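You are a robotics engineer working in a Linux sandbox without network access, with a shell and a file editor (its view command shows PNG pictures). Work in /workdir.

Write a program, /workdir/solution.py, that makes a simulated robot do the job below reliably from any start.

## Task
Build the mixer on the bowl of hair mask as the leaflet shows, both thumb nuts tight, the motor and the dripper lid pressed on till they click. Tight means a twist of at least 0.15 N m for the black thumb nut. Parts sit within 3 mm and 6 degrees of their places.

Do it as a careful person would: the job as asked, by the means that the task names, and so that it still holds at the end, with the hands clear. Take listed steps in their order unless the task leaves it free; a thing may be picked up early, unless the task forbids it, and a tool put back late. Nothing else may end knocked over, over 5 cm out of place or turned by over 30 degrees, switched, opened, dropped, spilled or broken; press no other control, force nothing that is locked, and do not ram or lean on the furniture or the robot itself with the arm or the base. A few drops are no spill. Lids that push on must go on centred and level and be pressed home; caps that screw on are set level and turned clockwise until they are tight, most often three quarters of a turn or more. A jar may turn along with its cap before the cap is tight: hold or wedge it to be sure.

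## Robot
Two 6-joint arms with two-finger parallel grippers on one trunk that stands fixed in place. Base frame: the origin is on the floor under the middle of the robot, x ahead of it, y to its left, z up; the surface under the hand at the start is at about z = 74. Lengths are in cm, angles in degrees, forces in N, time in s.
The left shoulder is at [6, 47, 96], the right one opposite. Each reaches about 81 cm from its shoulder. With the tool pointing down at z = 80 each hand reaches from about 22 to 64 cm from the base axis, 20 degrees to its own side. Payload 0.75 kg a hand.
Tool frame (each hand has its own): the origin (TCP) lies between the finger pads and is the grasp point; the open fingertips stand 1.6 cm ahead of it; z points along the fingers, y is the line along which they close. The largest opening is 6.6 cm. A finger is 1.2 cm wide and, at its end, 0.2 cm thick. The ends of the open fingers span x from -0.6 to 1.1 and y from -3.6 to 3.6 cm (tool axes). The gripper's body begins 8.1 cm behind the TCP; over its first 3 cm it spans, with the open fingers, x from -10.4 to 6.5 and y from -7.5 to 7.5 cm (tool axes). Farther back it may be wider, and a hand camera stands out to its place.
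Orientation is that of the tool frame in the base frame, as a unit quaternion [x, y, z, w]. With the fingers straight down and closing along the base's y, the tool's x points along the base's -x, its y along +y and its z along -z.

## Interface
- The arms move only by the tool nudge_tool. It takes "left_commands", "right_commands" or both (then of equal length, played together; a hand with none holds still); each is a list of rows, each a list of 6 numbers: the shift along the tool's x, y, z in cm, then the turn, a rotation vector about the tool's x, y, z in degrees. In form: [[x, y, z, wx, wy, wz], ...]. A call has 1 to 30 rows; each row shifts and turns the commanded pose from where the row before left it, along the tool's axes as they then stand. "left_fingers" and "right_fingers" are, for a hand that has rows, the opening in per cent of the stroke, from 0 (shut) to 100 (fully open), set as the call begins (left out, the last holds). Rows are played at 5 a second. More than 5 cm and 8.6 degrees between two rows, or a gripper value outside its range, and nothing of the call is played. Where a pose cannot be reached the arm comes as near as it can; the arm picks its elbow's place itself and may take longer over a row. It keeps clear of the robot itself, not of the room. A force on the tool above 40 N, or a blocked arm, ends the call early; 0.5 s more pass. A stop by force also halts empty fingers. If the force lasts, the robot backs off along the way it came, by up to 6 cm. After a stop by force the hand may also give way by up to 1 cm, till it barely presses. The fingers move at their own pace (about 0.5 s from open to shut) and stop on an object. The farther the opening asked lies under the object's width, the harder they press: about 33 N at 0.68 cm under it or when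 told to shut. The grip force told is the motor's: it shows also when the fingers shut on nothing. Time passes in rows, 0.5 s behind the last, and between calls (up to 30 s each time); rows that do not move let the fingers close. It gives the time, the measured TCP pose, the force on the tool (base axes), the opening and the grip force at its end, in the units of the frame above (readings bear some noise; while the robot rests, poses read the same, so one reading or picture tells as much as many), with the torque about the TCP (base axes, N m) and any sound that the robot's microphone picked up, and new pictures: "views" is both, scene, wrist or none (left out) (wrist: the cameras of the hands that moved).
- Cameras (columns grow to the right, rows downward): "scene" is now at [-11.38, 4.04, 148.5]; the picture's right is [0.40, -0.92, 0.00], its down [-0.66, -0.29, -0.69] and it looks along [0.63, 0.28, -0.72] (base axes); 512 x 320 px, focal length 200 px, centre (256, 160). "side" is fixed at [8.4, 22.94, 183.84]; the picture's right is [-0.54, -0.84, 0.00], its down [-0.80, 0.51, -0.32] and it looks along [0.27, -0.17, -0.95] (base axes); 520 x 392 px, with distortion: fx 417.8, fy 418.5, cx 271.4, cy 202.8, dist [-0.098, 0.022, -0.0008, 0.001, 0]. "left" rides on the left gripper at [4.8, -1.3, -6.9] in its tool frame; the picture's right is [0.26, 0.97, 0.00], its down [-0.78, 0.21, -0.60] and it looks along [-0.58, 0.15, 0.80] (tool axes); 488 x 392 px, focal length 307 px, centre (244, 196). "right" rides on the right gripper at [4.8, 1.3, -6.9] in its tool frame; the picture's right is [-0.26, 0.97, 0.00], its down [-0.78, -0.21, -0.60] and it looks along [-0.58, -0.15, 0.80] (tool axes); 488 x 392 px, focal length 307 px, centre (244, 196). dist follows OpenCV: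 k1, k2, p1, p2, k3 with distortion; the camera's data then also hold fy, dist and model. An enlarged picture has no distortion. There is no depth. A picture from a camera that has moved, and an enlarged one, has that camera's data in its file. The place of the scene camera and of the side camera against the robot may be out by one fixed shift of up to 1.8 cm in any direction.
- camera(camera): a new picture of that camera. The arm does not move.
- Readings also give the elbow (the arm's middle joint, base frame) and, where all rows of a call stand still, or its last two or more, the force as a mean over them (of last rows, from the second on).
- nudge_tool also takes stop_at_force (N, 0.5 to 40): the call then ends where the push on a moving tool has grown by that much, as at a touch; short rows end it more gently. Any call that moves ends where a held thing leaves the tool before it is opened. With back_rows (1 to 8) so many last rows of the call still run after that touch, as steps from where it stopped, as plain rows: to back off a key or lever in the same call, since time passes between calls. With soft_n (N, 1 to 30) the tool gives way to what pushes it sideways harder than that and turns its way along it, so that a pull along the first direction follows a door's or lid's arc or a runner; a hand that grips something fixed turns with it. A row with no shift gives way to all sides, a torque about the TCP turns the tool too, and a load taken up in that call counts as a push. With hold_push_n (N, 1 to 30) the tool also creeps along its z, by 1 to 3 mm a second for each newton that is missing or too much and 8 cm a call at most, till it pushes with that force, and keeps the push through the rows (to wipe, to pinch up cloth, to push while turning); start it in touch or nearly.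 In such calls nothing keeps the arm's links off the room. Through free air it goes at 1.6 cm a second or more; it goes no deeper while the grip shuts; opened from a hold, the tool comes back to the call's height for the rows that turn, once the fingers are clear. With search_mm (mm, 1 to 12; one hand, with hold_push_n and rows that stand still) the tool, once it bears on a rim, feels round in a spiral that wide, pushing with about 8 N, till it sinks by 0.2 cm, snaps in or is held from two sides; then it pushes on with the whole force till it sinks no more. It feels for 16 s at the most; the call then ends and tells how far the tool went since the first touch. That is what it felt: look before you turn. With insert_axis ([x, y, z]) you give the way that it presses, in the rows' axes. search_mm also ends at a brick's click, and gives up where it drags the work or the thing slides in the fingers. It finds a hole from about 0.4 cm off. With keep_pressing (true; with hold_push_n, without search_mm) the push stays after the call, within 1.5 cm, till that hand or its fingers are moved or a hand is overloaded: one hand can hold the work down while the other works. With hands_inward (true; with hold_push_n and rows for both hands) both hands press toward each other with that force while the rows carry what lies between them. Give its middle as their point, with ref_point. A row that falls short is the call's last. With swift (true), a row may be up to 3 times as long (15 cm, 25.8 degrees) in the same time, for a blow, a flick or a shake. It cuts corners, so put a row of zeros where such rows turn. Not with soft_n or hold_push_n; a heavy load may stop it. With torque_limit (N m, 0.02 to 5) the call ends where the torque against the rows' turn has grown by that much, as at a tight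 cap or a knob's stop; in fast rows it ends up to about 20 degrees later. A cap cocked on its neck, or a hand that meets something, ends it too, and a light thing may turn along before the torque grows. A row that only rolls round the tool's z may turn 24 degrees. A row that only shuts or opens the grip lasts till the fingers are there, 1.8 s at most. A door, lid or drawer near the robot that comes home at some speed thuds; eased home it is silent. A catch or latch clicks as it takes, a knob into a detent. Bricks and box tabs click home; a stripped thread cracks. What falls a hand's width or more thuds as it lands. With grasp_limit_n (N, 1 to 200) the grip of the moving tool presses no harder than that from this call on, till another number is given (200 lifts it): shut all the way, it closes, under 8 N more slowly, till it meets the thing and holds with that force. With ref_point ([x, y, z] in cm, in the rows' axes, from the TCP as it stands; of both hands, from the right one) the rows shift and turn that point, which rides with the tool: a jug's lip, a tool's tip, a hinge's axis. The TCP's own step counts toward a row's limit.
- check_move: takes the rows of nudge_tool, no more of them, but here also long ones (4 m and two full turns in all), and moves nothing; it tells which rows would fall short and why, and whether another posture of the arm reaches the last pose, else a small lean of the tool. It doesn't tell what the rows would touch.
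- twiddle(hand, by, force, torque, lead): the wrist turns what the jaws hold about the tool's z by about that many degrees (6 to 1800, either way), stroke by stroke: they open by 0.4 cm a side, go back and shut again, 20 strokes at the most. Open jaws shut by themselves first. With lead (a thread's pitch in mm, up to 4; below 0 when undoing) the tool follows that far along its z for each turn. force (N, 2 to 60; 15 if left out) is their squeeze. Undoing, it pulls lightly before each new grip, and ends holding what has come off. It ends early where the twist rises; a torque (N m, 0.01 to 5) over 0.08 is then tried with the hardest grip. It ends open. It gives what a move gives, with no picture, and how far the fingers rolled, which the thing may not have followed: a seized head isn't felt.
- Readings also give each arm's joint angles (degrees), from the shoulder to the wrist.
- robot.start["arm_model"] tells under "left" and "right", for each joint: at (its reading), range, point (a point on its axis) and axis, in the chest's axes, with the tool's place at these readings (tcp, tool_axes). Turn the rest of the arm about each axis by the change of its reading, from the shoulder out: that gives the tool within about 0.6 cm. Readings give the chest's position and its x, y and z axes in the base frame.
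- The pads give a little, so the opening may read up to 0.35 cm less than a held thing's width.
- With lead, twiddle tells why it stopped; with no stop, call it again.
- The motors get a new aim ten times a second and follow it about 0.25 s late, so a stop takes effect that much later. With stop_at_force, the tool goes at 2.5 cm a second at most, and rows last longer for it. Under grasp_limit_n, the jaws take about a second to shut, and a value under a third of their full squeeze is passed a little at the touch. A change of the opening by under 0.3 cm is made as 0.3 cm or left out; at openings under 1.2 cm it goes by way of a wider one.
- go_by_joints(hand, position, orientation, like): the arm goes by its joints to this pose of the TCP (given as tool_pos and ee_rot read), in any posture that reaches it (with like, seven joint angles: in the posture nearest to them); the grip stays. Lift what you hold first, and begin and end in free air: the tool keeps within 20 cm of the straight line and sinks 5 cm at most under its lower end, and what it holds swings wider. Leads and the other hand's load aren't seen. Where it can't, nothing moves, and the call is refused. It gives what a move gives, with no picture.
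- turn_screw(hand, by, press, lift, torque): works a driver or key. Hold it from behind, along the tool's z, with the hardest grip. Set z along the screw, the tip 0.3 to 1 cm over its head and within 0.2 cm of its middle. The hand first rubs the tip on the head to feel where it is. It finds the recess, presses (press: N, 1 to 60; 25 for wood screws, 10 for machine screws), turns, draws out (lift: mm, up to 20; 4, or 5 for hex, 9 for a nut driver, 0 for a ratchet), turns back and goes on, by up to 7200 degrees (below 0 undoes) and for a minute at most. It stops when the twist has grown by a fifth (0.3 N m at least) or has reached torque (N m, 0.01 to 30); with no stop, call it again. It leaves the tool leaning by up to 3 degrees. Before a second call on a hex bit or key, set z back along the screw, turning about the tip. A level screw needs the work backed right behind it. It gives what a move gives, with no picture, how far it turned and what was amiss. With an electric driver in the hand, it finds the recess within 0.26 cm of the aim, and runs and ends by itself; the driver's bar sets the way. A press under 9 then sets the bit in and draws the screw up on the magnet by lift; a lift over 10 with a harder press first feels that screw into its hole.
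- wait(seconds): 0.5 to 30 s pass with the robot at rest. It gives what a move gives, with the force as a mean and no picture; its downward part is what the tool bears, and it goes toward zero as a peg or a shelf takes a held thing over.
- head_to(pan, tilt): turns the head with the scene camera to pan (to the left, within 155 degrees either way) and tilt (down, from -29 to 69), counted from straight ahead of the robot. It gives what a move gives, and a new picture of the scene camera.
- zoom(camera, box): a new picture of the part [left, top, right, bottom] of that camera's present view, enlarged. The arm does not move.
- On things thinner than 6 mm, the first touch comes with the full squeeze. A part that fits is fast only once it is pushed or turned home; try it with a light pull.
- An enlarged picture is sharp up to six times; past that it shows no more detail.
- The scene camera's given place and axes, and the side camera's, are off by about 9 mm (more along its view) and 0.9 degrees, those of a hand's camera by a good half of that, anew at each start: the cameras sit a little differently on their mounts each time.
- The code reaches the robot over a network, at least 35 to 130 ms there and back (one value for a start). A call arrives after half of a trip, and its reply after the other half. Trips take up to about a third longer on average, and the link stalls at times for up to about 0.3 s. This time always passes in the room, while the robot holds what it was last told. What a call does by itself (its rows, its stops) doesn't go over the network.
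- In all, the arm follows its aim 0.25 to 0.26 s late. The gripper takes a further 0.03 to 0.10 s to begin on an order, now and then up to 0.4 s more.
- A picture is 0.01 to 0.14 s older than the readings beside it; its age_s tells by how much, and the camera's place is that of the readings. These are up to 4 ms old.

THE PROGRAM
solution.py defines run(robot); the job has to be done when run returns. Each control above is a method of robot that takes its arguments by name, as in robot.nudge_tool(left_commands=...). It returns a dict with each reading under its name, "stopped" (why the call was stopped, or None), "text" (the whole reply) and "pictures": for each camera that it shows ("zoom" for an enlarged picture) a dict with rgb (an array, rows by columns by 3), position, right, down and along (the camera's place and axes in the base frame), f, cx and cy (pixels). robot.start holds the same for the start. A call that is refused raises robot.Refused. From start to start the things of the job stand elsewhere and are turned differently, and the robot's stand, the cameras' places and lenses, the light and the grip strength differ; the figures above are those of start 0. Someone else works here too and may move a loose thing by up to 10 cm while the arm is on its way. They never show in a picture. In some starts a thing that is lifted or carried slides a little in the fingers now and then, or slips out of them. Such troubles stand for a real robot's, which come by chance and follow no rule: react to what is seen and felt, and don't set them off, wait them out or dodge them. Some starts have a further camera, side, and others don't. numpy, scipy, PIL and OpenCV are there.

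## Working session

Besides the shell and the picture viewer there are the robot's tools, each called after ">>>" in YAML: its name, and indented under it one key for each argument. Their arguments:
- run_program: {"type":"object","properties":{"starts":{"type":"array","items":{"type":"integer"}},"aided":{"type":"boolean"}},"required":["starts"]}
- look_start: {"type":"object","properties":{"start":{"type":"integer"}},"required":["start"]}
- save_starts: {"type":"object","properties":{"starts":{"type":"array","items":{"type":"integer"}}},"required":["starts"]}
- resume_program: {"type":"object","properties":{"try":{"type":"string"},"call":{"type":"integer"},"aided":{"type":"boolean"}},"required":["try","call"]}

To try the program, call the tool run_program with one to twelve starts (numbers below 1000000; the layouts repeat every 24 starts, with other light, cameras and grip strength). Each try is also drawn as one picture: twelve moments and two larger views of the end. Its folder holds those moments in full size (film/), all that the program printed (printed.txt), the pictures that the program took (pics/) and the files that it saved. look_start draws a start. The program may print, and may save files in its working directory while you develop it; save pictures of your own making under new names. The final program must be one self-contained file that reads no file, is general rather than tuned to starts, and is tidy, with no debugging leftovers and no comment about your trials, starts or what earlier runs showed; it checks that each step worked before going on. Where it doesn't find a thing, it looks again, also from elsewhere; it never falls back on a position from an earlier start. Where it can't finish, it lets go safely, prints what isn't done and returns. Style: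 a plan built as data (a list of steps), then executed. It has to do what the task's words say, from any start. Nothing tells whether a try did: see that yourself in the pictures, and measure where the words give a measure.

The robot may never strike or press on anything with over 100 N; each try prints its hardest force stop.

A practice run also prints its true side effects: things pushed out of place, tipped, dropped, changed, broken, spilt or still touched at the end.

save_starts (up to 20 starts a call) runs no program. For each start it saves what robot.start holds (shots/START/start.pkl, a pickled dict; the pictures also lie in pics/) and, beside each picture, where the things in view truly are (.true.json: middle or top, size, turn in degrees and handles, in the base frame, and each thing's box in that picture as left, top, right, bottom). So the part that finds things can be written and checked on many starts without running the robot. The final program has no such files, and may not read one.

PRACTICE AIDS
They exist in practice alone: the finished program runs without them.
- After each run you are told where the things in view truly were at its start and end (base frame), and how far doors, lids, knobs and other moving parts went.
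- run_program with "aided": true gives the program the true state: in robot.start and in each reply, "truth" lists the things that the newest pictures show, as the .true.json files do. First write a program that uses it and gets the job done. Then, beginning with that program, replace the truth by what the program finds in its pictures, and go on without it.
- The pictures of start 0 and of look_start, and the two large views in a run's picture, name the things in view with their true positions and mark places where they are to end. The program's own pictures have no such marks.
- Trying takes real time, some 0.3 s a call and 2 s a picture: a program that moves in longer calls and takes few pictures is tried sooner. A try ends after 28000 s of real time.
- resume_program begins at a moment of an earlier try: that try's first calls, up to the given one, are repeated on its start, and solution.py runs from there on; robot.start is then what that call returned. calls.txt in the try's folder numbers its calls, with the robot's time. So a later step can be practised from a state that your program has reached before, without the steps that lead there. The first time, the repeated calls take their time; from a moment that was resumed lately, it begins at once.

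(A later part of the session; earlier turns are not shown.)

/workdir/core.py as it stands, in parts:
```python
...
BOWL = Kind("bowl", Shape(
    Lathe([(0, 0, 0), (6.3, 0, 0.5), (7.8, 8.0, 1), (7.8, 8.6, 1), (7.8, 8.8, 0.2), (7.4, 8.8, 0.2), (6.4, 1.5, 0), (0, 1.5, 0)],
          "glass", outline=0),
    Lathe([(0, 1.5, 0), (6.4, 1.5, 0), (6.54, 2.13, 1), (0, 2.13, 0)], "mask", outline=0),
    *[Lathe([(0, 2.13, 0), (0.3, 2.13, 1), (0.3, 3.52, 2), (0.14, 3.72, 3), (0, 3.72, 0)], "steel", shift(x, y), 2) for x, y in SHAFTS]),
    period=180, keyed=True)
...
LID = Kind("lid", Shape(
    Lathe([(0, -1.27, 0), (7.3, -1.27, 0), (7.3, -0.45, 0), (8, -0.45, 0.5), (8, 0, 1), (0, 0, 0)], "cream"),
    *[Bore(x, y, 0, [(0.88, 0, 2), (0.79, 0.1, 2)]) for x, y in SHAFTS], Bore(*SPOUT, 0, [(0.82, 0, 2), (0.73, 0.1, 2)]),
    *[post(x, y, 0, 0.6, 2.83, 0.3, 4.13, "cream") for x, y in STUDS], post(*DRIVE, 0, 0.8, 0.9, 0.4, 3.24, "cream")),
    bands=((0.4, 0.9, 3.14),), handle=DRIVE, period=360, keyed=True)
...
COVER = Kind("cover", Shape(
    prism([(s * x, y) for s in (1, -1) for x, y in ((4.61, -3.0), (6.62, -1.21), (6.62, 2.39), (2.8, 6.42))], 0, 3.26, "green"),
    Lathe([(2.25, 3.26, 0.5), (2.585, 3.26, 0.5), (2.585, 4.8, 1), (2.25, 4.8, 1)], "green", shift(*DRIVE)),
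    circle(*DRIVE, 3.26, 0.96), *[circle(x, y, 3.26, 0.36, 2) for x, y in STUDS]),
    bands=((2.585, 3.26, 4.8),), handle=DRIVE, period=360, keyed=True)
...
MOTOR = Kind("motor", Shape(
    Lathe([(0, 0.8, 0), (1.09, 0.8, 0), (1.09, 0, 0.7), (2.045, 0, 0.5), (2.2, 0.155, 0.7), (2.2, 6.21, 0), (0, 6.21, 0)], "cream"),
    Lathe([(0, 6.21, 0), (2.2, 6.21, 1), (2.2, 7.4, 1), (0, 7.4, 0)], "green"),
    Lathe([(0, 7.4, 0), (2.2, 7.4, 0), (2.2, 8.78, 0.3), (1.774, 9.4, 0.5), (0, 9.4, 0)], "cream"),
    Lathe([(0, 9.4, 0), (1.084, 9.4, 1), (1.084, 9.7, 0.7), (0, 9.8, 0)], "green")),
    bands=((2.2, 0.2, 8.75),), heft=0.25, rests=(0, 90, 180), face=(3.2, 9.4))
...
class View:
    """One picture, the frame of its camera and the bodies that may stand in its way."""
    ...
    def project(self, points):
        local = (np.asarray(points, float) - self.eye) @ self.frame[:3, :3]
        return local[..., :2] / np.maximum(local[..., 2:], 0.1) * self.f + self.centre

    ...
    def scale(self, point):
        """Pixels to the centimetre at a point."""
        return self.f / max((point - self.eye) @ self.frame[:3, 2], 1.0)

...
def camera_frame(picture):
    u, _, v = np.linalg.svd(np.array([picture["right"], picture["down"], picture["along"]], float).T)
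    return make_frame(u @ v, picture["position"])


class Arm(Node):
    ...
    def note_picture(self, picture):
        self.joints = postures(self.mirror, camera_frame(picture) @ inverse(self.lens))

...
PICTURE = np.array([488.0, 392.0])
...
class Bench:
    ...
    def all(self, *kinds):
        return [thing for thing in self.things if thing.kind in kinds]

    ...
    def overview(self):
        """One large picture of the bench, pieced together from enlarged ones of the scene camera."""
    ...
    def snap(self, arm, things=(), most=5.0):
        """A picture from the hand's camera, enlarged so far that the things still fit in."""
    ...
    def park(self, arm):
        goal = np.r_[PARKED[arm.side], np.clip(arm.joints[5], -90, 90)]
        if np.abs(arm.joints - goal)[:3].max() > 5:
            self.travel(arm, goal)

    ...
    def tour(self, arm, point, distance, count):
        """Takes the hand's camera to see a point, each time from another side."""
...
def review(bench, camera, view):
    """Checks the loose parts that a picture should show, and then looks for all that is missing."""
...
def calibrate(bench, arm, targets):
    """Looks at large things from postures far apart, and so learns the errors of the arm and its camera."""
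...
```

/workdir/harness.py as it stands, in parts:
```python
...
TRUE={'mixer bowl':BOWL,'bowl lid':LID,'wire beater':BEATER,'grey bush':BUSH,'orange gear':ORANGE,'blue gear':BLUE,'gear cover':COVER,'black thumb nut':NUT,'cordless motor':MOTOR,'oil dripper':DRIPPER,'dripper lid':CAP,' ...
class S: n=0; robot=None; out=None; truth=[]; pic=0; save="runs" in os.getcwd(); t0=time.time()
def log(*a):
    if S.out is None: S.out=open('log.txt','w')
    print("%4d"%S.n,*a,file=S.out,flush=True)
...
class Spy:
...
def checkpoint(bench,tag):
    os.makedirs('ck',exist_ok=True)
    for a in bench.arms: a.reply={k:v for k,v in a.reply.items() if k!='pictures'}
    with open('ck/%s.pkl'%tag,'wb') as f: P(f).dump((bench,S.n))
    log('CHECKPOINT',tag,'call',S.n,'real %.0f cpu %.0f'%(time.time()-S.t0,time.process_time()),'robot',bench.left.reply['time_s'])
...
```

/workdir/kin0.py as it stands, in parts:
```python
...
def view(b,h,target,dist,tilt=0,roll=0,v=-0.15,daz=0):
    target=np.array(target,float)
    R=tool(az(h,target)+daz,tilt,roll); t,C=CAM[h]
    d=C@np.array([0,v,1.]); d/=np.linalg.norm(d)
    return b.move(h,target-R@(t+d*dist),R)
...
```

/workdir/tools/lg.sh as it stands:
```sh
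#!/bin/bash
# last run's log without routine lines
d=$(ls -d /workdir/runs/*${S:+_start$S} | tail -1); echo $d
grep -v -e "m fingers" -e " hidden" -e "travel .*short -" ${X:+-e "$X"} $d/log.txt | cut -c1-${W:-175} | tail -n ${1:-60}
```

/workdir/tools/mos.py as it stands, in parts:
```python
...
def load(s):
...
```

>>> run_program:
  starts: [0,3]
  aided: true

```text
start 0: the program ran to its end; ended at 1073 s after 715 calls; force stops 0; side effects: none; picture: runs/038_start0/film.png
truly, at the start (base frame, cm): mixer bowl middle [46.6, 19.0, 78.4], turned -99.0 degrees; wire beater middle [34.2, 56.9, 80.0], turned -25.0 degrees; orange gear middle [33.9, -25.6, 75.4], turned 122.0 degrees; wire beater middle [35.0, 37.4, 80.0], turned -135.0 degrees; grey bush middle [41.6, 59.8, 75.5], turned -95.0 degrees; orange gear middle [57.9, -23.8, 75.6], turned 105.0 degrees; bowl lid middle [50.5, 39.7, 77.5], turned 78.0 degrees; blue gear middle [37.4, -6.7, 76.1], turned 91.0 degrees; gear cover middle [45.4, -6.2, 77.2], turned -92.0 degrees; oil dripper middle [57.8, 2.2, 77.1], turned 139.0 degrees; red drip pin middle [57.3, -18.1, 78.7], turned -92.0 degrees; black thumb nut middle [55.7, -14.8, 75.8], turned -109.0 degrees; black thumb nut middle [37.0, -1.3, 75.8], turned -4.0 degrees; cordless motor middle [47.2, -23.2, 77.0], turned 74.0 degrees; dripper lid middle [60.6, -12.1, 75.5], turned -97.0 degrees; parts board middle [46.5, -11.7, 77.3], turned -92.0 degrees
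truly, at the end (base frame, cm): mixer bowl middle [46.6, 18.9, 78.4], turned -99.0 degrees; wire beater middle [46.4, 16.7, 80.5], turned -70.0 degrees; orange gear middle [33.9, -25.6, 75.4], turned 122.0 degrees; wire beater middle [47.0, 21.1, 80.5], turned -159.0 degrees; grey bush middle [47.1, 21.1, 83.5], turned -149.0 degrees; orange gear middle [46.6, 16.7, 85.0], turned 133.0 degrees; bowl lid middle [46.8, 18.9, 84.7], turned -99.0 degrees; blue gear middle [37.4, -6.7, 76.1], turned 91.0 degrees; gear cover middle [45.4, -6.2, 77.2], turned -92.0 degrees; oil dripper middle [57.8, 2.2, 77.1], turned 139.0 degrees; red drip pin middle [57.3, -18.1, 78.7], turned -92.0 degrees; black thumb nut middle [55.7, -14.8, 75.8], turned -109.0 degrees; black thumb nut middle [37.0, -1.3, 75.8], turned -4.0 degrees; cordless motor middle [48.0, -21.6, 77.0], turned 64.0 degrees; dripper lid middle [60.6, -12.1, 75.5], turned -97.0 degrees; parts board middle [44.6, 50.5, 75.4], turned -91.0 degrees
orange gear 2: the orange gear is not where it was thought to be
orange gear 2: the orange gear is not where it was thought to be
orange gear 2: the orange gear is not where it was thought to be
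orange gear 2: the orange gear is not where it was thought to be
orange gear 2: the orange gear is not where it was thought to be
orange gear 2: the orange gear is not to be found
orange gear 2: the orange gear is not where it was thought to be
orange gear 2: the orange gear is not to be found
Not done: orange gear 2, blue gear, cover, thumb nut 1, thumb nut 1 tight, thumb nut 2, thumb nut 2 tight, thumb nut 1 still tight, lid square on the bowl, motor, motor clicked, dripper, dripper lid, dripper lid clicked, drip pin

start 3: the program ran to its end; ended at 1883 s after 618 calls; force stops 0; side effects: none; picture: runs/038_start3/film.png
truly, at the start (base frame, cm): mixer bowl middle [55.6, 5.3, 78.4], turned 150.0 degrees; wire beater middle [48.1, 49.1, 80.0], turned -60.0 degrees; grey bush middle [54.7, 26.3, 75.5], turned 33.0 degrees; orange gear middle [37.3, -6.9, 75.3], turned 24.0 degrees; wire beater middle [36.4, 16.0, 75.5], turned 170.0 degrees; grey bush middle [44.6, 29.1, 75.5], turned 139.0 degrees; orange gear middle [40.3, -33.6, 75.6], turned -179.0 degrees; bowl lid middle [61.5, 39.5, 77.5], turned 180.0 degrees; blue gear middle [62.6, -33.1, 76.1], turned 33.0 degrees; gear cover middle [48.2, -16.0, 77.2], turned -90.0 degrees; oil dripper middle [60.5, -12.5, 78.1], turned -90.0 degrees; red drip pin middle [60.5, -27.5, 78.7], turned -90.0 degrees; black thumb nut middle [40.4, -20.3, 75.8], turned -110.0 degrees; black thumb nut middle [57.4, -35.8, 75.0], turned -136.0 degrees; cordless motor middle [49.7, -33.7, 77.0], turned -72.0 degrees; dripper lid middle [60.4, -22.0, 75.5], turned -134.0 degrees
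truly, at the end (base frame, cm): mixer bowl middle [44.0, 14.3, 78.4], turned 151.0 degrees; wire beater middle [46.0, 13.2, 80.5], turned -105.0 degrees; grey bush middle [54.7, 26.3, 75.5], turned 33.0 degrees; orange gear middle [37.3, -6.9, 75.3], turned 24.0 degrees; wire beater middle [35.6, 16.3, 75.5], turned 167.0 degrees; grey bush middle [44.6, 29.1, 75.5], turned 139.0 degrees; orange gear middle [40.3, -33.6, 75.6], turned -179.0 degrees; bowl lid middle [61.5, 39.5, 77.5], turned 180.0 degrees; blue gear middle [62.6, -33.1, 76.1], turned 33.0 degrees; gear cover middle [48.2, -16.0, 77.2], turned -90.0 degrees; oil dripper middle [60.5, -12.5, 78.1], turned -90.0 degrees; red drip pin middle [60.5, -27.5, 78.7], turned -90.0 degrees; black thumb nut middle [40.4, -20.3, 75.8], turned -110.0 degrees; black thumb nut middle [57.4, -35.8, 75.0], turned -136.0 degrees; cordless motor middle [49.7, -33.7, 77.0], turned -72.0 degrees; dripper lid middle [60.4, -22.0, 75.5], turned -134.0 degrees
survey of the bench: the beater is not to be found
beater 1: the beater is not where it was thought to be
beater 2: the beater is not where it was thought to be
beater 2: the beater is not where it was thought to be
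beater 2: the beater is not where it was thought to be
beater 2: the beater is not where it was thought to be
beater 2: the beater is not where it was thought to be
beater 2: the beater is not where it was thought to be
beater 2: the beater is not where it was thought to be
beater 2: the beater is not to be found
Not done: beater 2, bowl within reach, with the beaters out of its way, lid, bush 1, bush 2, orange gear 1, orange gear 2, blue gear, cover, thumb nut 1, thumb nut 1 tight, thumb nut 2, thumb nut 2 tight, thumb nut 1 still tight, lid square on the bowl, motor, motor clicked, dripper, dripper lid, dripper lid clicked, drip pin
```

```bash
cd /workdir; S=0 X="  m \|settle\|sink\|fingers" tools/lg.sh 400 | head -150
```

```text
/workdir/runs/038_start0
  18   spot drip pin 24 [ 57.25 -18.69  78.4 ] tilt 0 true [-0.05 -0.59 -0.3 ] 0 [0.62 0.55]
  18   spot dripper lid 24 [ 60.23 -12.63  75.56] tilt 0 true [-0.37 -0.53  0.06] 0 [0.57 0.57]
  18   spot thumb nut 24 [ 55.34 -15.23  75.8 ] tilt 0 true [-0.36 -0.43  0.  ] 0 [0.56 0.56]
  18   spot thumb nut 24 [36.67 -1.67 75.8 ] tilt 0 true [-0.33 -0.37  0.  ] 0 [0.39 0.39]
  18   spot bush 24 [41.42 59.04 75.5 ] tilt 0 true [-0.18 -0.76  0.  ] 0 [0.53 0.53]
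  18   spot bush 24 [27.54 42.41 74.88] tilt 21 true [-0.26 -0.79 -0.02] 49 [0.4  0.35]
  18   spot beater 24 [34.79 36.93 80.  ] tilt 0 true [-0.21 -0.47  0.  ] 0 [0.5 0.5]
  18   spot beater 24 [34.13 56.33 80.  ] tilt 0 true [-0.07 -0.57  0.  ] 0 [0.39 0.26]
  59 SEARCH orange gear
  61   spot cover 1 [45.81 -6.52 77.2 ] tilt 0 true [ 0.41 -0.32  0.  ] 0 [0.67 0.67]
  61   spot motor 1 [ 47.59 -23.48  77.04] tilt 89 true [ 0.39 -0.28  0.04] 90 [0.68 0.68]
  61   spot dripper lid 1 [ 60.99 -12.46  75.56] tilt 0 true [ 0.39 -0.36  0.06] 0 [0.5 0.5]
  61   spot thumb nut 1 [ 56.06 -15.08  75.8 ] tilt 0 true [ 0.36 -0.28  0.  ] 0 [0.47 0.47]
  61   spot orange gear 168 MISSING [0.18 0.13]
  63   spot dripper 1 [58.31  1.9  77.1 ] tilt 0 true [ 0.51 -0.3   0.  ] 0 [0.6 0.6]
  63   spot thumb nut 1 [37.33 -1.53 75.8 ] tilt 0 true [ 0.33 -0.23  0.  ] 0 [0.5 0.5]
  63   spot orange gear 168 MISSING []
  65   spot dripper lid 1 [ 61.   -12.41  75.56] tilt 0 true [ 0.4  -0.31  0.06] 0 [0.6 0.6]
  65   spot thumb nut 1 [ 56.07 -15.05  75.8 ] tilt 0 true [ 0.37 -0.25  0.  ] 0 [0.38 0.38]
  65   spot orange gear 168 MISSING [0.2 0.1]
  67   spot dripper 1 [58.21  1.91 77.1 ] tilt 0 true [ 0.41 -0.29  0.  ] 0 [0.75 0.75]
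  67   spot orange gear 168 MISSING []
  69   spot blue gear 1 [37.79 -6.98 76.1 ] tilt 0 true [ 0.39 -0.28  0.  ] 0 [0.41 0.37]
  69   spot thumb nut 1 [37.4  -1.49 75.8 ] tilt 0 true [ 0.4  -0.19  0.  ] 0 [0.52 0.52]
  69   spot orange gear 168 [ 34.21 -25.91  75.45] tilt 17 true [ 0.31 -0.31  0.05] 17 [0.26 0.26]
  69 CHECKPOINT survey of the bench call 69 real 194 cpu 52 robot 171.6
  69 STEP bowl within reach
  69 CHECKPOINT bowl within reach call 69 real 194 cpu 52 robot 171.6
  69 STEP beater 1
  74   spot bush 1 [42.01 59.58 75.5 ] tilt 0 true [ 0.41 -0.22  0.  ] 0 [0.43 0.43]
  74   spot bush 1 [28.23 43.02 74.96] tilt 48 true [ 0.43 -0.18  0.06] 49 [0.45 0.44]
  74   spot beater 1 [35.33 37.25 80.01] tilt 0 true [ 0.33 -0.15  0.01] 0 [0.4 0.4]
  74   spot beater 1 [34.58 56.91 80.  ] tilt 0 true [0.38 0.01 0.  ] 0 [0.32 0.31]
  77 IDENT beater [35.37 37.17 80.13] tilt 0 true [ 0.37 -0.23  0.13] 0
  77 PICK left beater pitch 0 w 0.6 at [35.37 37.17 80.13]
  87 FIT left beater 1 pitch 0
 107 SEAT beater [0.04 0.06 0.33]
 107 CHECKPOINT beater 1 call 107 real 258 cpu 58 robot 227.7
 107 STEP beater 2
 111   spot bush 1 [42.04 59.56 75.5 ] tilt 0 true [ 0.44 -0.24  0.  ] 0 [0.62 0.62]
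 111   spot beater 1 [34.63 56.72 80.  ] tilt 0 true [ 0.43 -0.18  0.  ] 0 [0.33 0.33]
 114 IDENT beater [34.61 56.72 80.12] tilt 0 true [ 0.41 -0.18  0.12] 0
 114 PICK left beater pitch -15 w 0.6 at [34.61 56.72 80.12]
 123  travel left [36. 49. 49.  2. 97. 16.] short 0.2
 124 FIT left beater 2 pitch -15
 145 SEAT beater [0.03 0.05 0.17]
 145 CHECKPOINT beater 2 call 145 real 324 cpu 62 robot 276.5
 145 STEP bowl within reach, with the beaters out of its way
 145 CHECKPOINT bowl within reach, with the beaters out of its way call 145 real 324 cpu 62 robot 276.5
 145 STEP lid
 145  travel left [ 31.  39.  55.   6. 100.   5.] short 0.1
 152 IDENT lid [50.95 39.46 77.61] tilt 0 true [ 0.45 -0.24  0.11] 0
 152 PICK left lid pitch 0 w 0.8 at [50.95 39.46 77.61]
 164 FIT left lid pitch 0
 184 SEAT lid [ 0.19 -0.01  0.69]
 184 CHECKPOINT lid call 184 real 389 cpu 66 robot 328.7
 184 STEP bush 1
 188   spot bush 1 [28.28 43.02 74.96] tilt 48 true [ 0.48 -0.18  0.06] 49 [0.5 0.5]
 191 IDENT bush [28.27 43.   74.91] tilt 48 true [ 0.47 -0.2   0.01] 49
 191 PICK left bush pitch -45 w 2.2 at [28.27 43.   74.91]
 200 FIT left bush 1 pitch -45
 231 SEAT bush [0.06 0.06 0.19]
 231 CHECKPOINT bush 1 call 231 real 502 cpu 69 robot 391.6
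 231 STEP bush 2
 235   spot bush 1 [41.8  59.55 75.5 ] tilt 0 true [ 0.2  -0.25  0.  ] 0 [0.72 0.72]
 238 IDENT bush [41.77 59.6  75.56] tilt 9 true [ 0.17 -0.2   0.06] 0
 238 PICK left bush pitch 0 w 2.2 at [41.77 59.6  75.56]
 249 FIT left bush 2 pitch -8
 274 SEAT bush [0.06 0.03 0.25]
 274 CHECKPOINT bush 2 call 274 real 607 cpu 72 robot 445.8
 274 STEP orange gear 1
 279   spot orange gear 1 [ 58.21 -24.23  75.61] tilt 0 true [ 0.31 -0.43  0.01] 0 [0.5  0.48]
 279   spot thumb nut 1 [ 56.06 -15.11  75.8 ] tilt 0 true [ 0.36 -0.31  0.  ] 0 [0.32 0.32]
 282 IDENT orange gear [ 58.21 -24.23  75.62] tilt 0 true [ 0.31 -0.43  0.02] 0
 282 PICK right orange gear pitch 15 w 1.8 at [ 58.21 -24.23  75.62]
 290   moved cordless motor [47.2, -23.2, 77.0] 74.0 -> [48.0, -21.7, 77.0] 64.0
 291 STAGE right [34.5  5.5 74. ]
 291  travel right [61. 50. 63.  2. 52.  7.] short 0.4
 300   spot orange gear 1 [34.51  5.35 74.8 ] tilt 0 true [ 0.51 -0.35  0.  ] 0 [0.46 0.46]
 300   spot blue gear 1 [37.86 -7.1  76.1 ] tilt 0 true [ 0.46 -0.4   0.  ] 0 [0.44 0.42]
 300   spot thumb nut 1 [37.45 -1.63 75.8 ] tilt 0 true [ 0.45 -0.33  0.  ] 0 [0.6 0.6]
 303 IDENT orange gear [34.5   5.37 74.91] tilt 0 true [ 0.5  -0.33  0.11] 0
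 303 PICK left orange gear pitch 0 w 1.8 at [34.5   5.37 74.91]
 313 FIT left orange gear 1 pitch 0
 330 SEAT orange gear [0.12 0.07 0.31]
 330 CHECKPOINT orange gear 1 call 330 real 717 cpu 80 robot 528.4
 330 STEP orange gear 2
 335   spot orange gear 1 MISSING [0.23 0.23]
 335   spot orange gear 168 MISSING [0.23 0.21]
 335 MISHAP orange gear 2: the orange gear is not where it was thought to be
 337    ! camera  ['taken']
 349   spot cover 1 [45.73 -6.49 77.2 ] tilt 0 true [ 0.33 -0.29  0.  ] 0 [0.73 0.73]
 349   spot motor 1 [ 48.41 -21.97  77.02] tilt 89 true [ 0.41 -0.37  0.02] 90 [0.67 0.34]
 349   spot dripper 1 [58.24  1.83 77.1 ] tilt 0 true [ 0.44 -0.37  0.  ] 0 [0.62 0.61]
 349   spot blue gear 1 [37.59 -6.95 76.28] tilt 106 true [ 0.19 -0.25  0.18] 0 [0.42 0.4 ]
 349   spot dripper lid 1 [ 61.04 -12.53  75.57] tilt 0 true [ 0.44 -0.43  0.07] 0 [0.55 0.55]
 349   spot thumb nut 1 [ 56.11 -15.16  75.8 ] tilt 0 true [ 0.41 -0.36  0.  ] 0 [0.57 0.57]
 349   spot thumb nut 1 [37.29 -1.56 75.8 ] tilt 0 true [ 0.29 -0.26  0.  ] 0 [0.38 0.38]
 349   spot orange gear 24 MISSING [0.26 0.16]
 349 STEP orange gear 2
 349 SEARCH orange gear
 351   spot motor 1 [ 48.43 -21.96  77.03] tilt 89 true [ 0.43 -0.36  0.03] 90 [0.56 0.56]
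 351   spot blue gear 1 [37.8 -7.  76.1] tilt 0 true [ 0.4 -0.3  0. ] 0 [0.38 0.36]
 351   spot orange gear 168 MISSING [0.23 0.21]
 353   spot orange gear 168 MISSING [0.23 0.2 ]
 355   spot motor 1 [ 48.42 -21.98  77.01] tilt 89 true [ 0.42 -0.38  0.01] 90 [0.64 0.64]
 355   spot dripper lid 1 [ 61.02 -12.54  75.56] tilt 0 true [ 0.42 -0.44  0.06] 0 [0.45 0.45]
 355   spot thumb nut 1 [ 56.09 -15.16  75.8 ] tilt 0 true [ 0.39 -0.36  0.  ] 0 [0.56 0.56]
 355   spot orange gear 168 MISSING []
 357   spot orange gear 168 MISSING []
 359   spot blue gear 1 [37.78 -7.03 76.1 ] tilt 0 true [ 0.38 -0.33  0.  ] 0 [0.45 0.45]
 359   spot thumb nut 1 [37.38 -1.59 75.8 ] tilt 0 true [ 0.38 -0.29  0.  ] 0 [0.39 0.39]
 359   spot orange gear 168 MISSING []
 361   spot dripper 1 [58.31  1.8  77.1 ] tilt 0 true [ 0.51 -0.4   0.  ] 0 [0.61 0.6 ]
 361   spot orange gear 168 MISSING [0.15 0.13]
 363   spot thumb nut 1 [ 56.06 -15.11  75.8 ] tilt 0 true [ 0.36 -0.31  0.  ] 0 [0.4 0.4]
 363   spot orange gear 168 MISSING []
 365   spot orange gear 168 MISSING []
 367   spot dripper lid 1 [ 60.99 -12.54  75.55] tilt 0 true [ 0.39 -0.44  0.05] 0 [0.71 0.71]
 367   spot orange gear 168 MISSING []
 370   spot blue gear 1 [37.83 -7.1  76.1 ] tilt 0 true [ 0.43 -0.4   0.  ] 0 [0.39 0.39]
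 370   spot thumb nut 1 [37.44 -1.65 75.8 ] tilt 0 true [ 0.44 -0.35  0.  ] 0 [0.6 0.6]
 370   spot orange gear 168 MISSING [0.08 0.08]
 372   spot orange gear 168 MISSING [0.08 0.08]
 374   spot dripper 1 [58.23  1.82 77.11] tilt 0 true [ 0.43 -0.38  0.01] 0 [0.62 0.62]
 374   spot orange gear 168 MISSING [0.]
 376   spot orange gear 168 MISSING []
 378   spot orange gear 168 [ 34.31 -25.84  75.46] tilt 17 true [ 0.41 -0.24  0.06] 17 [0.45 0.45]
 383   spot orange gear 1 MISSING [0.25 0.24]
 383   spot orange gear 168 MISSING [0.25 0.24]
 383 MISHAP orange gear 2: the orange gear is not where it was thought to be
 385    ! camera  ['taken']
 397   spot cover 1 [45.73 -6.46 77.2 ] tilt 0 true [ 0.33 -0.26  0.  ] 0 [0.73 0.73]
 397   spot motor 1 [ 48.41 -21.94  77.02] tilt 89 true [ 0.41 -0.34  0.02] 90 [0.67 0.67]
 397   spot dripper 1 [58.23  1.87 77.1 ] tilt 0 true [ 0.43 -0.33  0.  ] 0 [0.62 0.6 ]
 397   spot blue gear 1 [37.59 -6.92 76.27] tilt 107 true [ 0.19 -0.22  0.17] 0 [0.45 0.4 ]
 397   spot dripper lid 1 [ 61.04 -12.49  75.56] tilt 0 true [ 0.44 -0.39  0.06] 0 [0.56 0.56]
 397   spot thumb nut 1 [ 56.11 -15.13  75.8 ] tilt 0 true [ 0.41 -0.33  0.  ] 0 [0.58 0.58]
 397   spot thumb nut 1 [37.29 -1.53 75.8 ] tilt 0 true [ 0.29 -0.23  0.  ] 0 [0.39 0.38]
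 397   spot orange gear 24 MISSING [0.26 0.15]
 397 STEP orange gear 2
 397 SEARCH orange gear
 399   spot motor 1 [ 48.41 -21.96  77.03] tilt 89 true [ 0.41 -0.36  0.03] 90 [0.55 0.55]
 399   spot blue gear 1 [37.79 -7.02 76.1 ] tilt 0 true [ 0.39 -0.32  0.  ] 0 [0.37 0.36]
 399   spot orange gear 168 MISSING [0.21 0.17]
 401   spot orange gear 168 MISSING [0.34 0.21]
 403   spot motor 1 [ 48.42 -21.93  77.01] tilt 89 true [ 0.42 -0.33  0.01] 90 [0.64 0.64]
 403   spot dripper lid 1 [ 61.01 -12.48  75.55] tilt 0 true [ 0.41 -0.38  0.05] 0 [0.42 0.42]
 403   spot thumb nut 1 [ 56.08 -15.1   75.8 ] tilt 0 true [ 0.38 -0.3   0.  ] 0 [0.55 0.55]
```

```bash
cd /workdir; ls runs/038_start0/m | grep miss; ls runs/038_start3/m | grep miss; S=3 X="  m \|settle\|sink\|fingers\|168 MISSING \[\]" tools/lg.sh 400 | grep -i "beater\|STEP\|MISHAP\|bowl" | head -90
```

```text
0335_miss_orangegear.jpg
0383_miss_orangegear.jpg
0431_miss_orangegear.jpg
0479_miss_orangegear.jpg
0527_miss_orangegear.jpg
0638_miss_orangegear.jpg
0102_miss_dripperlid.jpg
0122_miss_dripperlid.jpg
0209_miss_beater.jpg
0264_miss_beater.jpg
0334_miss_beater.jpg
0401_miss_beater.jpg
0469_miss_beater.jpg
0505_miss_beater.jpg
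0525_miss_beater.jpg
0592_miss_thumbnut.jpg
  75   spot beater 168 MISSING [0.24 0.23]
  77   spot beater 168 MISSING [0.21 0.19]
  79   spot beater 168 MISSING [0.23 0.21]
  81   spot beater 168 MISSING [0.2  0.19]
  83   spot beater 168 MISSING [0.23 0.18]
  85   spot beater 168 MISSING [0.18 0.15]
  87   spot beater 168 MISSING [0.12 0.  ]
  89   spot beater 168 MISSING [0.15 0.14]
  92   spot beater 168 MISSING [0.2  0.14]
  94   spot beater 168 MISSING [0.18 0.18]
  96   spot beater 168 MISSING [0.2  0.18]
  98   spot beater 168 MISSING [0.12 0.05]
 100   spot beater 168 MISSING [0.15 0.15]
 102   spot beater 168 MISSING [0.18 0.14]
 104   spot beater 168 MISSING [0.14 0.13]
 106   spot beater 168 MISSING [0.2  0.18]
 108   spot beater 168 MISSING [0.17 0.16]
 108 MISHAP survey of the bench: the beater is not to be found
 122   spot beater 1 [48.72 48.84 80.01] tilt 0 true [ 0.62 -0.26  0.01] 0 [0.39 0.39]
 122   spot beater 24 MISSING [0.21 0.2 ]
 122 STEP survey of the bench
 135   spot beater 1 [48.71 48.83 80.01] tilt 0 true [ 0.61 -0.27  0.01] 0 [0.39 0.39]
 135   spot beater 24 MISSING [0.24 0.22]
 178 SEARCH beater
 180   spot beater 168 MISSING [0.24 0.19]
 182   spot beater 168 MISSING [0.16 0.14]
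 184   spot beater 168 MISSING [0.22 0.22]
 186   spot beater 168 MISSING [0.24 0.21]
 188   spot beater 168 [27.79 42.44 78.94] tilt 26 true [-20.31  -6.66  -1.06] 0 [0.37 0.23]
 188 STEP bowl within reach
 197   moved mixer bowl [55.6, 5.3, 78.4] 150.0 -> [49.4, 10.2, 78.6] 151.0
 198   moved mixer bowl [49.4, 10.2, 78.6] 151.0 -> [44.0, 14.3, 78.6] 151.0
 205 CHECKPOINT bowl within reach call 205 real 799 cpu 273 robot 629.5
 205 STEP beater 1
 209   spot beater 1 MISSING [0.16 0.16]
 209   spot beater 168 MISSING [0.19 0.18]
 209 MISHAP beater 1: the beater is not where it was thought to be
 223   spot beater 1 [48.76 48.63 80.01] tilt 0 true [ 0.66 -0.47  0.01] 0 [0.4  0.39]
 223   spot beater 24 MISSING [0.23 0.22]
 223 STEP beater 1
 227   spot beater 1 [48.77 48.74 80.  ] tilt 0 true [ 0.67 -0.36  0.  ] 0 [0.38 0.38]
 227   spot beater 168 [67.18 24.23 77.05] tilt 123 true [ 19.08 -24.87  -2.95] 0 [0.25 0.21]
 230 IDENT beater [48.74 48.74 80.1 ] tilt 0 true [ 0.64 -0.36  0.1 ] 0
 230 PICK left beater pitch 0 w 0.6 at [48.74 48.74 80.1 ]
 239 FIT left beater 1 pitch 0
 260 SEAT beater [0.04 0.03 0.18]
 260 CHECKPOINT beater 1 call 260 real 923 cpu 304 robot 713.4
 260 STEP beater 2
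 264   spot beater 1 MISSING [0.21 0.2 ]
 264   spot beater 168 MISSING [0.23 0.19]
 264 MISHAP beater 2: the beater is not where it was thought to be
 278   spot beater 24 MISSING [0.22 0.22]
 278 STEP beater 2
 278 SEARCH beater
 280   spot beater 168 MISSING [0.21 0.2 ]
 282   spot beater 168 MISSING [0.21 0.21]
 284   spot beater 168 MISSING [0.18 0.18]
 286   spot beater 168 MISSING [0.23 0.18]
 288   spot beater 168 MISSING [0.19 0.18]
 290   spot beater 168 MISSING [0.17 0.14]
 293   spot beater 168 MISSING [0.21 0.15]
 296   spot beater 168 MISSING [0.12 0.12]
 298   spot beater 168 MISSING [0.2  0.19]
 301   spot beater 168 MISSING [0.14 0.12]
 304   spot beater 168 MISSING [0.23 0.2 ]
 306   spot beater 168 MISSING [0.16 0.14]
 308   spot beater 168 MISSING [0.21 0.2 ]
 311   spot beater 168 MISSING [0.17 0.16]
 313   spot beater 168 MISSING [0.21 0.19]
 316   spot beater 168 MISSING [0.07 0.04]
 318   spot beater 168 MISSING [0.22 0.17]
 321   spot beater 168 MISSING [0.2  0.15]
 324   spot beater 168 MISSING [0.12 0.08]
 327   spot beater 168 MISSING [0.17 0.13]
 330   spot beater 168 [29.28 73.33 79.2 ] tilt 0 true [-6.32 57.03  3.7 ] 89 [0.27 0.18]
 334   spot beater 1 MISSING [0.22 0.15]
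 334   spot beater 168 MISSING [0.25 0.18]
 334 MISHAP beater 2: the beater is not where it was thought to be
 348   spot beater 24 MISSING [0.23 0.19]
 348 STEP beater 2
 348 SEARCH beater
 350   spot beater 168 MISSING [0.21 0.19]
 352   spot beater 168 MISSING [0.08 0.08]
 354   spot beater 168 MISSING [0.17 0.15]
 356   spot beater 168 MISSING [0.21 0.13]
 358   spot beater 168 MISSING [0.11 0.07]
 360   spot beater 168 [29.75 56.22 75.42] tilt 99 true [-5.85 39.92 -0.08] 89 [0.33 0.18]
 364   spot beater 1 [28.44 58.12 79.11] tilt 19 true [-7.16 41.82  3.61] 89 [0.39 0.15]
 367 MISHAP beater 2: the beater is not where it was thought to be
 381   spot beater 24 MISSING [0.22 0.21]
```

```bash
cd /workdir; ls runs/038_start3/pics | sed -n 1,400p | tr '\n' ' ' | cut -c1-1500; cat tools/mont.py; python3 tools/mont.py v/a.png 2 1 runs/038_start0/m/0335_miss_orangegear.jpg runs/038_start0/m/0383_miss_orangegear.jpg
```

```text
000_left.json 000_left.png 000_right.json 000_right.png 000_scene.json 000_scene.png 000_side.json 000_side.png 001_scene.json 001_scene.png 007_scene.json 007_scene.png 008_zoom.json 008_zoom.png 009_zoom.json 009_zoom.png 010_zoom.json 010_zoom.png 011_zoom.json 011_zoom.png 012_zoom.json 012_zoom.png 013_zoom.json 013_zoom.png 014_zoom.json 014_zoom.png 015_zoom.json 015_zoom.png 016_zoom.json 016_zoom.png 017_zoom.json 017_zoom.png 018_zoom.json 018_zoom.png 019_zoom.json 019_zoom.png 022_zoom.json 022_zoom.png 025_zoom.json 025_zoom.png 027_zoom.json 027_zoom.png 031_zoom.json 031_zoom.png 035_zoom.json 035_zoom.png 038_zoom.json 038_zoom.png 041_zoom.json 041_zoom.png 044_zoom.json 044_zoom.png 048_zoom.json 048_zoom.png 052_zoom.json 052_zoom.png 056_zoom.json 056_zoom.png 059_zoom.json 059_zoom.png 063_zoom.json 063_zoom.png 067_zoom.json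 067_zoom.png 071_zoom.json 071_zoom.png 073_zoom.json 073_zoom.png 077_zoom.json 077_zoom.png 080_zoom.json 080_zoom.png 082_zoom.json 082_zoom.png 085_zoom.json 085_zoom.png 088_zoom.json 088_zoom.png 090_zoom.json 090_zoom.png 093_zoom.json 093_zoom.png 095_zoom.json 095_zoom.png 098_zoom.json 098_zoom.png 101_zoom.json 101_zoom.png 103_zoom.json 103_zoom.png 106_zoom.json 106_zoom.png 108_zoom.json 108_zoom.png 111_zoom.json 111_zoom.png 113_zoom.json 113_zoom.png 116_zoom.json 116_zoom.png 119_zoom.json 119_zoom.png 121_zoom.json 121_zoom.png 124_zoom.json 124_zoom.png 126_zoom.json 126_zoom.png 129_zoom.json 129_zoom.png 131_zoo
import sys
from PIL import Image, ImageDraw
def mont(files,out,cols=2,scale=1.0):
    flip=scale<0; scale=abs(scale)
    ims=[Image.open(f).convert('RGB') for f in files]
    ims=[i.resize((int(i.width*scale),int(i.height*scale)),Image.LANCZOS).rotate(180*flip) for i in ims]
    w=max(i.width for i in ims);h=max(i.height for i in ims)
    rows=(len(ims)+cols-1)//cols
    M=Image.new('RGB',(w*cols,h*rows))
    for k,i in enumerate(ims):
        ImageDraw.Draw(i).text((3,3),'/'.join(files[k].split('/')[-2:]),fill=(255,0,255))
        M.paste(i,((k%cols)*w,(k//cols)*h))
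    M.save(out)
if __name__=='__main__':
    mont(sys.argv[4:],sys.argv[1],int(sys.argv[2]),float(sys.argv[3]))
```

View /workdir/v/a.png

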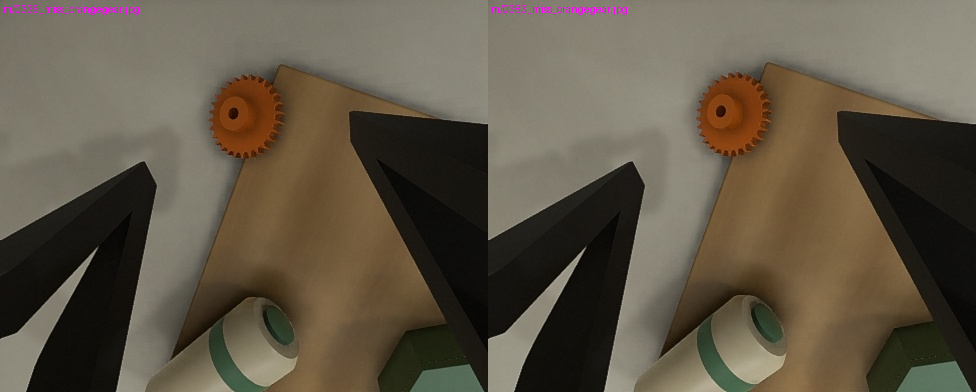

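```bash
cd /workdir; cat > /tmp/t.py <<'E'
import cv2,numpy as np
im=cv2.imread('runs/038_start0/m/0335_miss_orangegear.jpg')[:,:,::-1].astype(float)
def t(x,y):
    p=im[y-2:y+3,x-2:x+3].mean((0,1)); l=np.log(p+6); print(p.round(),(l[0]-l[1]).round(2),(l[2]-l[1]).round(2),l[0].round(2))
t(262,125);t(228,108);t(150,80);t(300,200);t(100,250)
E
python3 /tmp/t.py; cat tools/det.py; cat tools/mos.py
```

```text
[116.  55.  13.] 0.7 -1.14 4.81
[117.  57.  18.] 0.66 -0.96 4.81
[131. 128. 114.] 0.03 -0.11 4.92
[102.  79.  48.] 0.24 -0.46 4.69
[10.  9.  5.] 0.06 -0.32 2.79
from mos import *
places=[(x,y) for x in (31,47,63) for y in range(-38,80,16)]
for s in map(int,sys.argv[1:]):
    v,T=load(s); t0=time.time(); v.screens=[]; out=[]; off=None; res=[]
    im=v.rgb.copy()
    for k in STOCK:
        c=sightings(v,k,[(x,y) for x in (72,88) for y in (0,16,32)] if k is LEAFLET else places,10,[res[0][1].frame@shift(6,11,1.1)] if k is PIN else [])
        if not c: res.append((k,None,0)); continue
        F=c[0].frame; cen=carry(F,k.shape.centre)
        rival=max([o.score for o in c if length(carry(o.frame,k.shape.centre)-cen)>3 or k in BOARDS and abs(wrap(yaw_of(o.frame)-yaw_of(F)))>30] or [0])
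        for p in v.outline(k.shape,F)[1]: cv2.circle(im,tuple(p.round().astype(int).tolist()),0,(255,0,255),-1)
        v.screens.append((k.shape,shift(z=-0.6*(k in BOARDS))@F)); res.append((k,c[0],rival))
    def err(k,c):
        cen=carry(c.frame,k.shape.centre); tt=[t for t in T if TRUE.get(t['name']) is k]
        return min([(v.on_level(v.project(cen),t['centre'][2])-t['centre'],t) for t in tt],key=lambda e:length(e[0])) if tt else (None,None)
    off=np.median([err(k,c)[0] for k,c,r in res if c and err(k,c)[0] is not None],0)
    for i,(k,c,r) in enumerate(res):
        if c is None: out.append(k.name+' NONE'); continue
        e,t=err(k,c); x='%s %.2f'%(k.name.split()[-1][:4],c.score)
        if k not in STOCK[i+1:] and r>c.score-0.12: x+='/%.2f'%r
        if t:
            if length(e-off)>1.6: x+=' OFF%.0f'%length(e-off)
            if abs(tilt_of(c.frame)-t['tilt'])>20 and abs(180-tilt_of(c.frame)-t['tilt'])>20*(t['tilt']>30 and t['tilt']<150): x+=' T%d/%d'%(tilt_of(c.frame),t['tilt'])
            if k.keyed and abs(wrap(yaw_of(c.frame)-t['yaw'],k.period))>8: x+=' Y%d'%wrap(yaw_of(c.frame)-t['yaw'],k.period)
        elif k in STEADY: x+=' y%d'%yaw_of(c.frame)
        out.append(x)
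    print(s,'%.0fs'%(time.time()-t0),', '.join(out),flush=True)
    lo,hi=crop(v); cv2.imwrite('/workdir/v/d%d.png'%s,im[lo[1]:hi[1],lo[0]:hi[0],::-1])
import sys; sys.path.insert(0,'/workdir')
from harness import *
def load(s):
    d=pickle.load(open(sorted(glob.glob(f'/workdir/runs/*_start{s}/survey.pkl'))[0],'rb'))
    n=np.max(list(d['tiles']),0)+1; w=d['wide']['rgb'].astype(np.float32)
    def tile(i,j):
        a,p=d['tiles'][i,j]; x,y=a.astype(int); im=p['rgb'].astype(np.float32)
        g=cv2.GaussianBlur(w[y:y+60,x:x+96]+4,(0,0),5)/cv2.GaussianBlur(cv2.resize(im,(96,60),interpolation=cv2.INTER_AREA)+4,(0,0),5)
        return np.clip(im*cv2.resize(g,(512,320)),0,255).astype(np.uint8)
    im=np.vstack([np.hstack([tile(i,j) for i in range(n[0])]) for j in range(n[1])])
    p=dict(d['tiles'][0,0][1],rgb=im)
    T=[t for t in true_things(s) if t['name'] in TRUE or t['name'] in('parts board','leaflet')]
    for t in d['truth']:
        if not any(u['name']==t['name'] and length(np.subtract(u['centre'],t['centre']))<1 for u in T): T.append(t)
    return View(p,camera_frame(p)),T
def crop(v,width=760):
    px=v.project(list(product((24,70),(-42,72),(74,80)))); lo,hi=np.maximum(px.min(0),0).astype(int),np.minimum(px.max(0),v.size).astype(int)
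    return lo,hi
if __name__=='__main__':
    out=[]
    for s in map(int,sys.argv[1:]):
        v,T=load(s); lo,hi=crop(v); im=cv2.resize(v.rgb[lo[1]:hi[1],lo[0]:hi[0]],(780,320),interpolation=cv2.INTER_AREA)
        cv2.putText(im,str(s),(5,20),0,0.7,(255,0,0),2); out.append(im)
    cv2.imwrite('/workdir/v/mos.jpg',np.vstack([np.hstack(out[i:i+2]) for i in range(0,len(out),2)])[:,:,::-1])
```

```bash
cd /workdir; cat > /tmp/t.py <<'E'
import sys; sys.path.insert(0,'/workdir')
from harness import *
import json
for f in sorted(glob.glob('runs/038_start3/pics/*_zoom.json'))[:70]:
    d=json.load(open(f))
    if d['position'][2]>130: continue
    F=camera_frame(d); p=(np.array([36.4,16,75.5])-F[:3,3])@F[:3,:3]; px=p[:2]/p[2]*d['f']+(d['cx'],d['cy'])
    if 30<px[0]<450 and 30<px[1]<360: print(f,px,p[2],d['f'])
E
python3 /tmp/t.py
```

```text
runs/038_start3/pics/035_zoom.json [150.29 299.05] 46.30307823371972 306.6
runs/038_start3/pics/052_zoom.json [320.75 336.18] 42.003669661495024 306.6
runs/038_start3/pics/067_zoom.json [108.94 223.84] 48.08312208677128 306.6
runs/038_start3/pics/095_zoom.json [176.31 248.74] 24.879723705107683 306.6
runs/038_start3/pics/106_zoom.json [272.98 208.54] 22.314398500657035 306.6
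```

```bash
cd /workdir; python3 tools/mont.py v/a.png 2 1 runs/038_start3/pics/095_zoom.png runs/038_start3/pics/106_zoom.png
```

```text
(no output)
```

View /workdir/v/a.png

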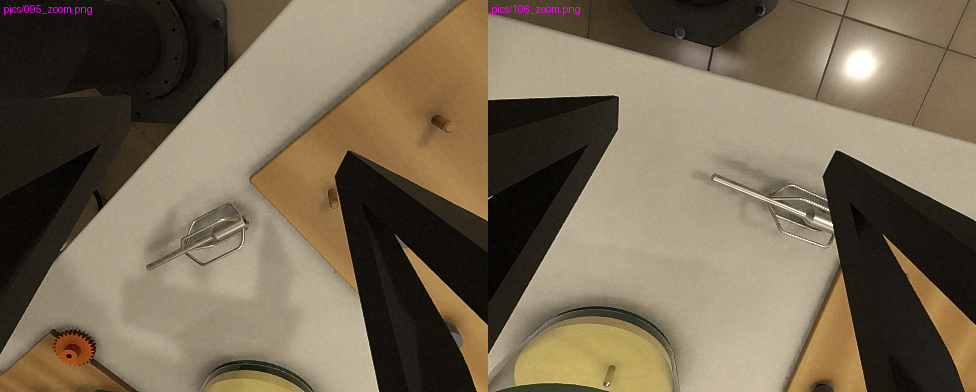

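```bash
cd /workdir; cat > exp1.py <<'E'
from harness import *
def dump(b,cam,view,tag,target=None):
    os.makedirs('d',exist_ok=True)
    T=list({(t['name'],tuple(t['centre'])):t for t in S.truth}.values())
    d=dict(jpg=cv2.imencode('.png' if tag=='mosaic' else '.jpg',view.rgb,[cv2.IMWRITE_JPEG_QUALITY,98,cv2.IMWRITE_JPEG_SAMPLING_FACTOR,0x111111])[1],f=view.f,centre=view.centre,frame=cam.frame,truth=T,target=target,
           arms=[(a.gap,a.frame) for a in b.arms],things=[(t.kind.name,t.frame,t.missing) for t in b.things])
    pickle.dump(d,open('d/%04d_%s.pkl'%(S.n,tag),'wb')); return T
def run(robot):
    robot=Spy(robot); b=Bench(robot)
    for a in b.arms: b.park(a)
    v=b.overview(); review(b,b.head,v); T=dump(b,b.head,v,'mosaic')
    calibrate(b,b.right,b.all(COVER,MOTOR)); calibrate(b,b.left,b.all(BOWL,LID))
    checkpoint(b,'cal')
    for t in sorted(T,key=lambda t:t['centre'][1]):
        k=TRUE.get(t['name'])
        if k is None or k in (BOWL,COVER,LID): continue
        c=np.array(t['centre']); arm=b.left if c[1]>3 else b.right
        with suppress(Mishap):
            b.park(arm.mate)
            for _ in b.tour(arm,c,15+k.shape.radius,2):
                v=b.snap(arm); dump(b,arm.camera,v,'wide',t)
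                half=PICTURE/2*np.clip((k.shape.radius+1.5)*v.scale(c)*2/392,0.4,1); mid=np.clip(v.project(c),half,PICTURE-half)
                p=robot.zoom(camera=arm.side,box=np.r_[mid-half,mid+half].tolist())['pictures']['zoom']; arm.note_picture(p)
                dump(b,arm.camera,View(p,arm.camera.frame),'zoom',t)
E
cat > solution.py <<'E'
import sys; sys.path.insert(0,'/workdir')
from exp1 import run
E
python3 -c "import solution"; df -h /workdir | tail -1
```

```text
/dev/vda        252G  2.7G   79G   4% /
```

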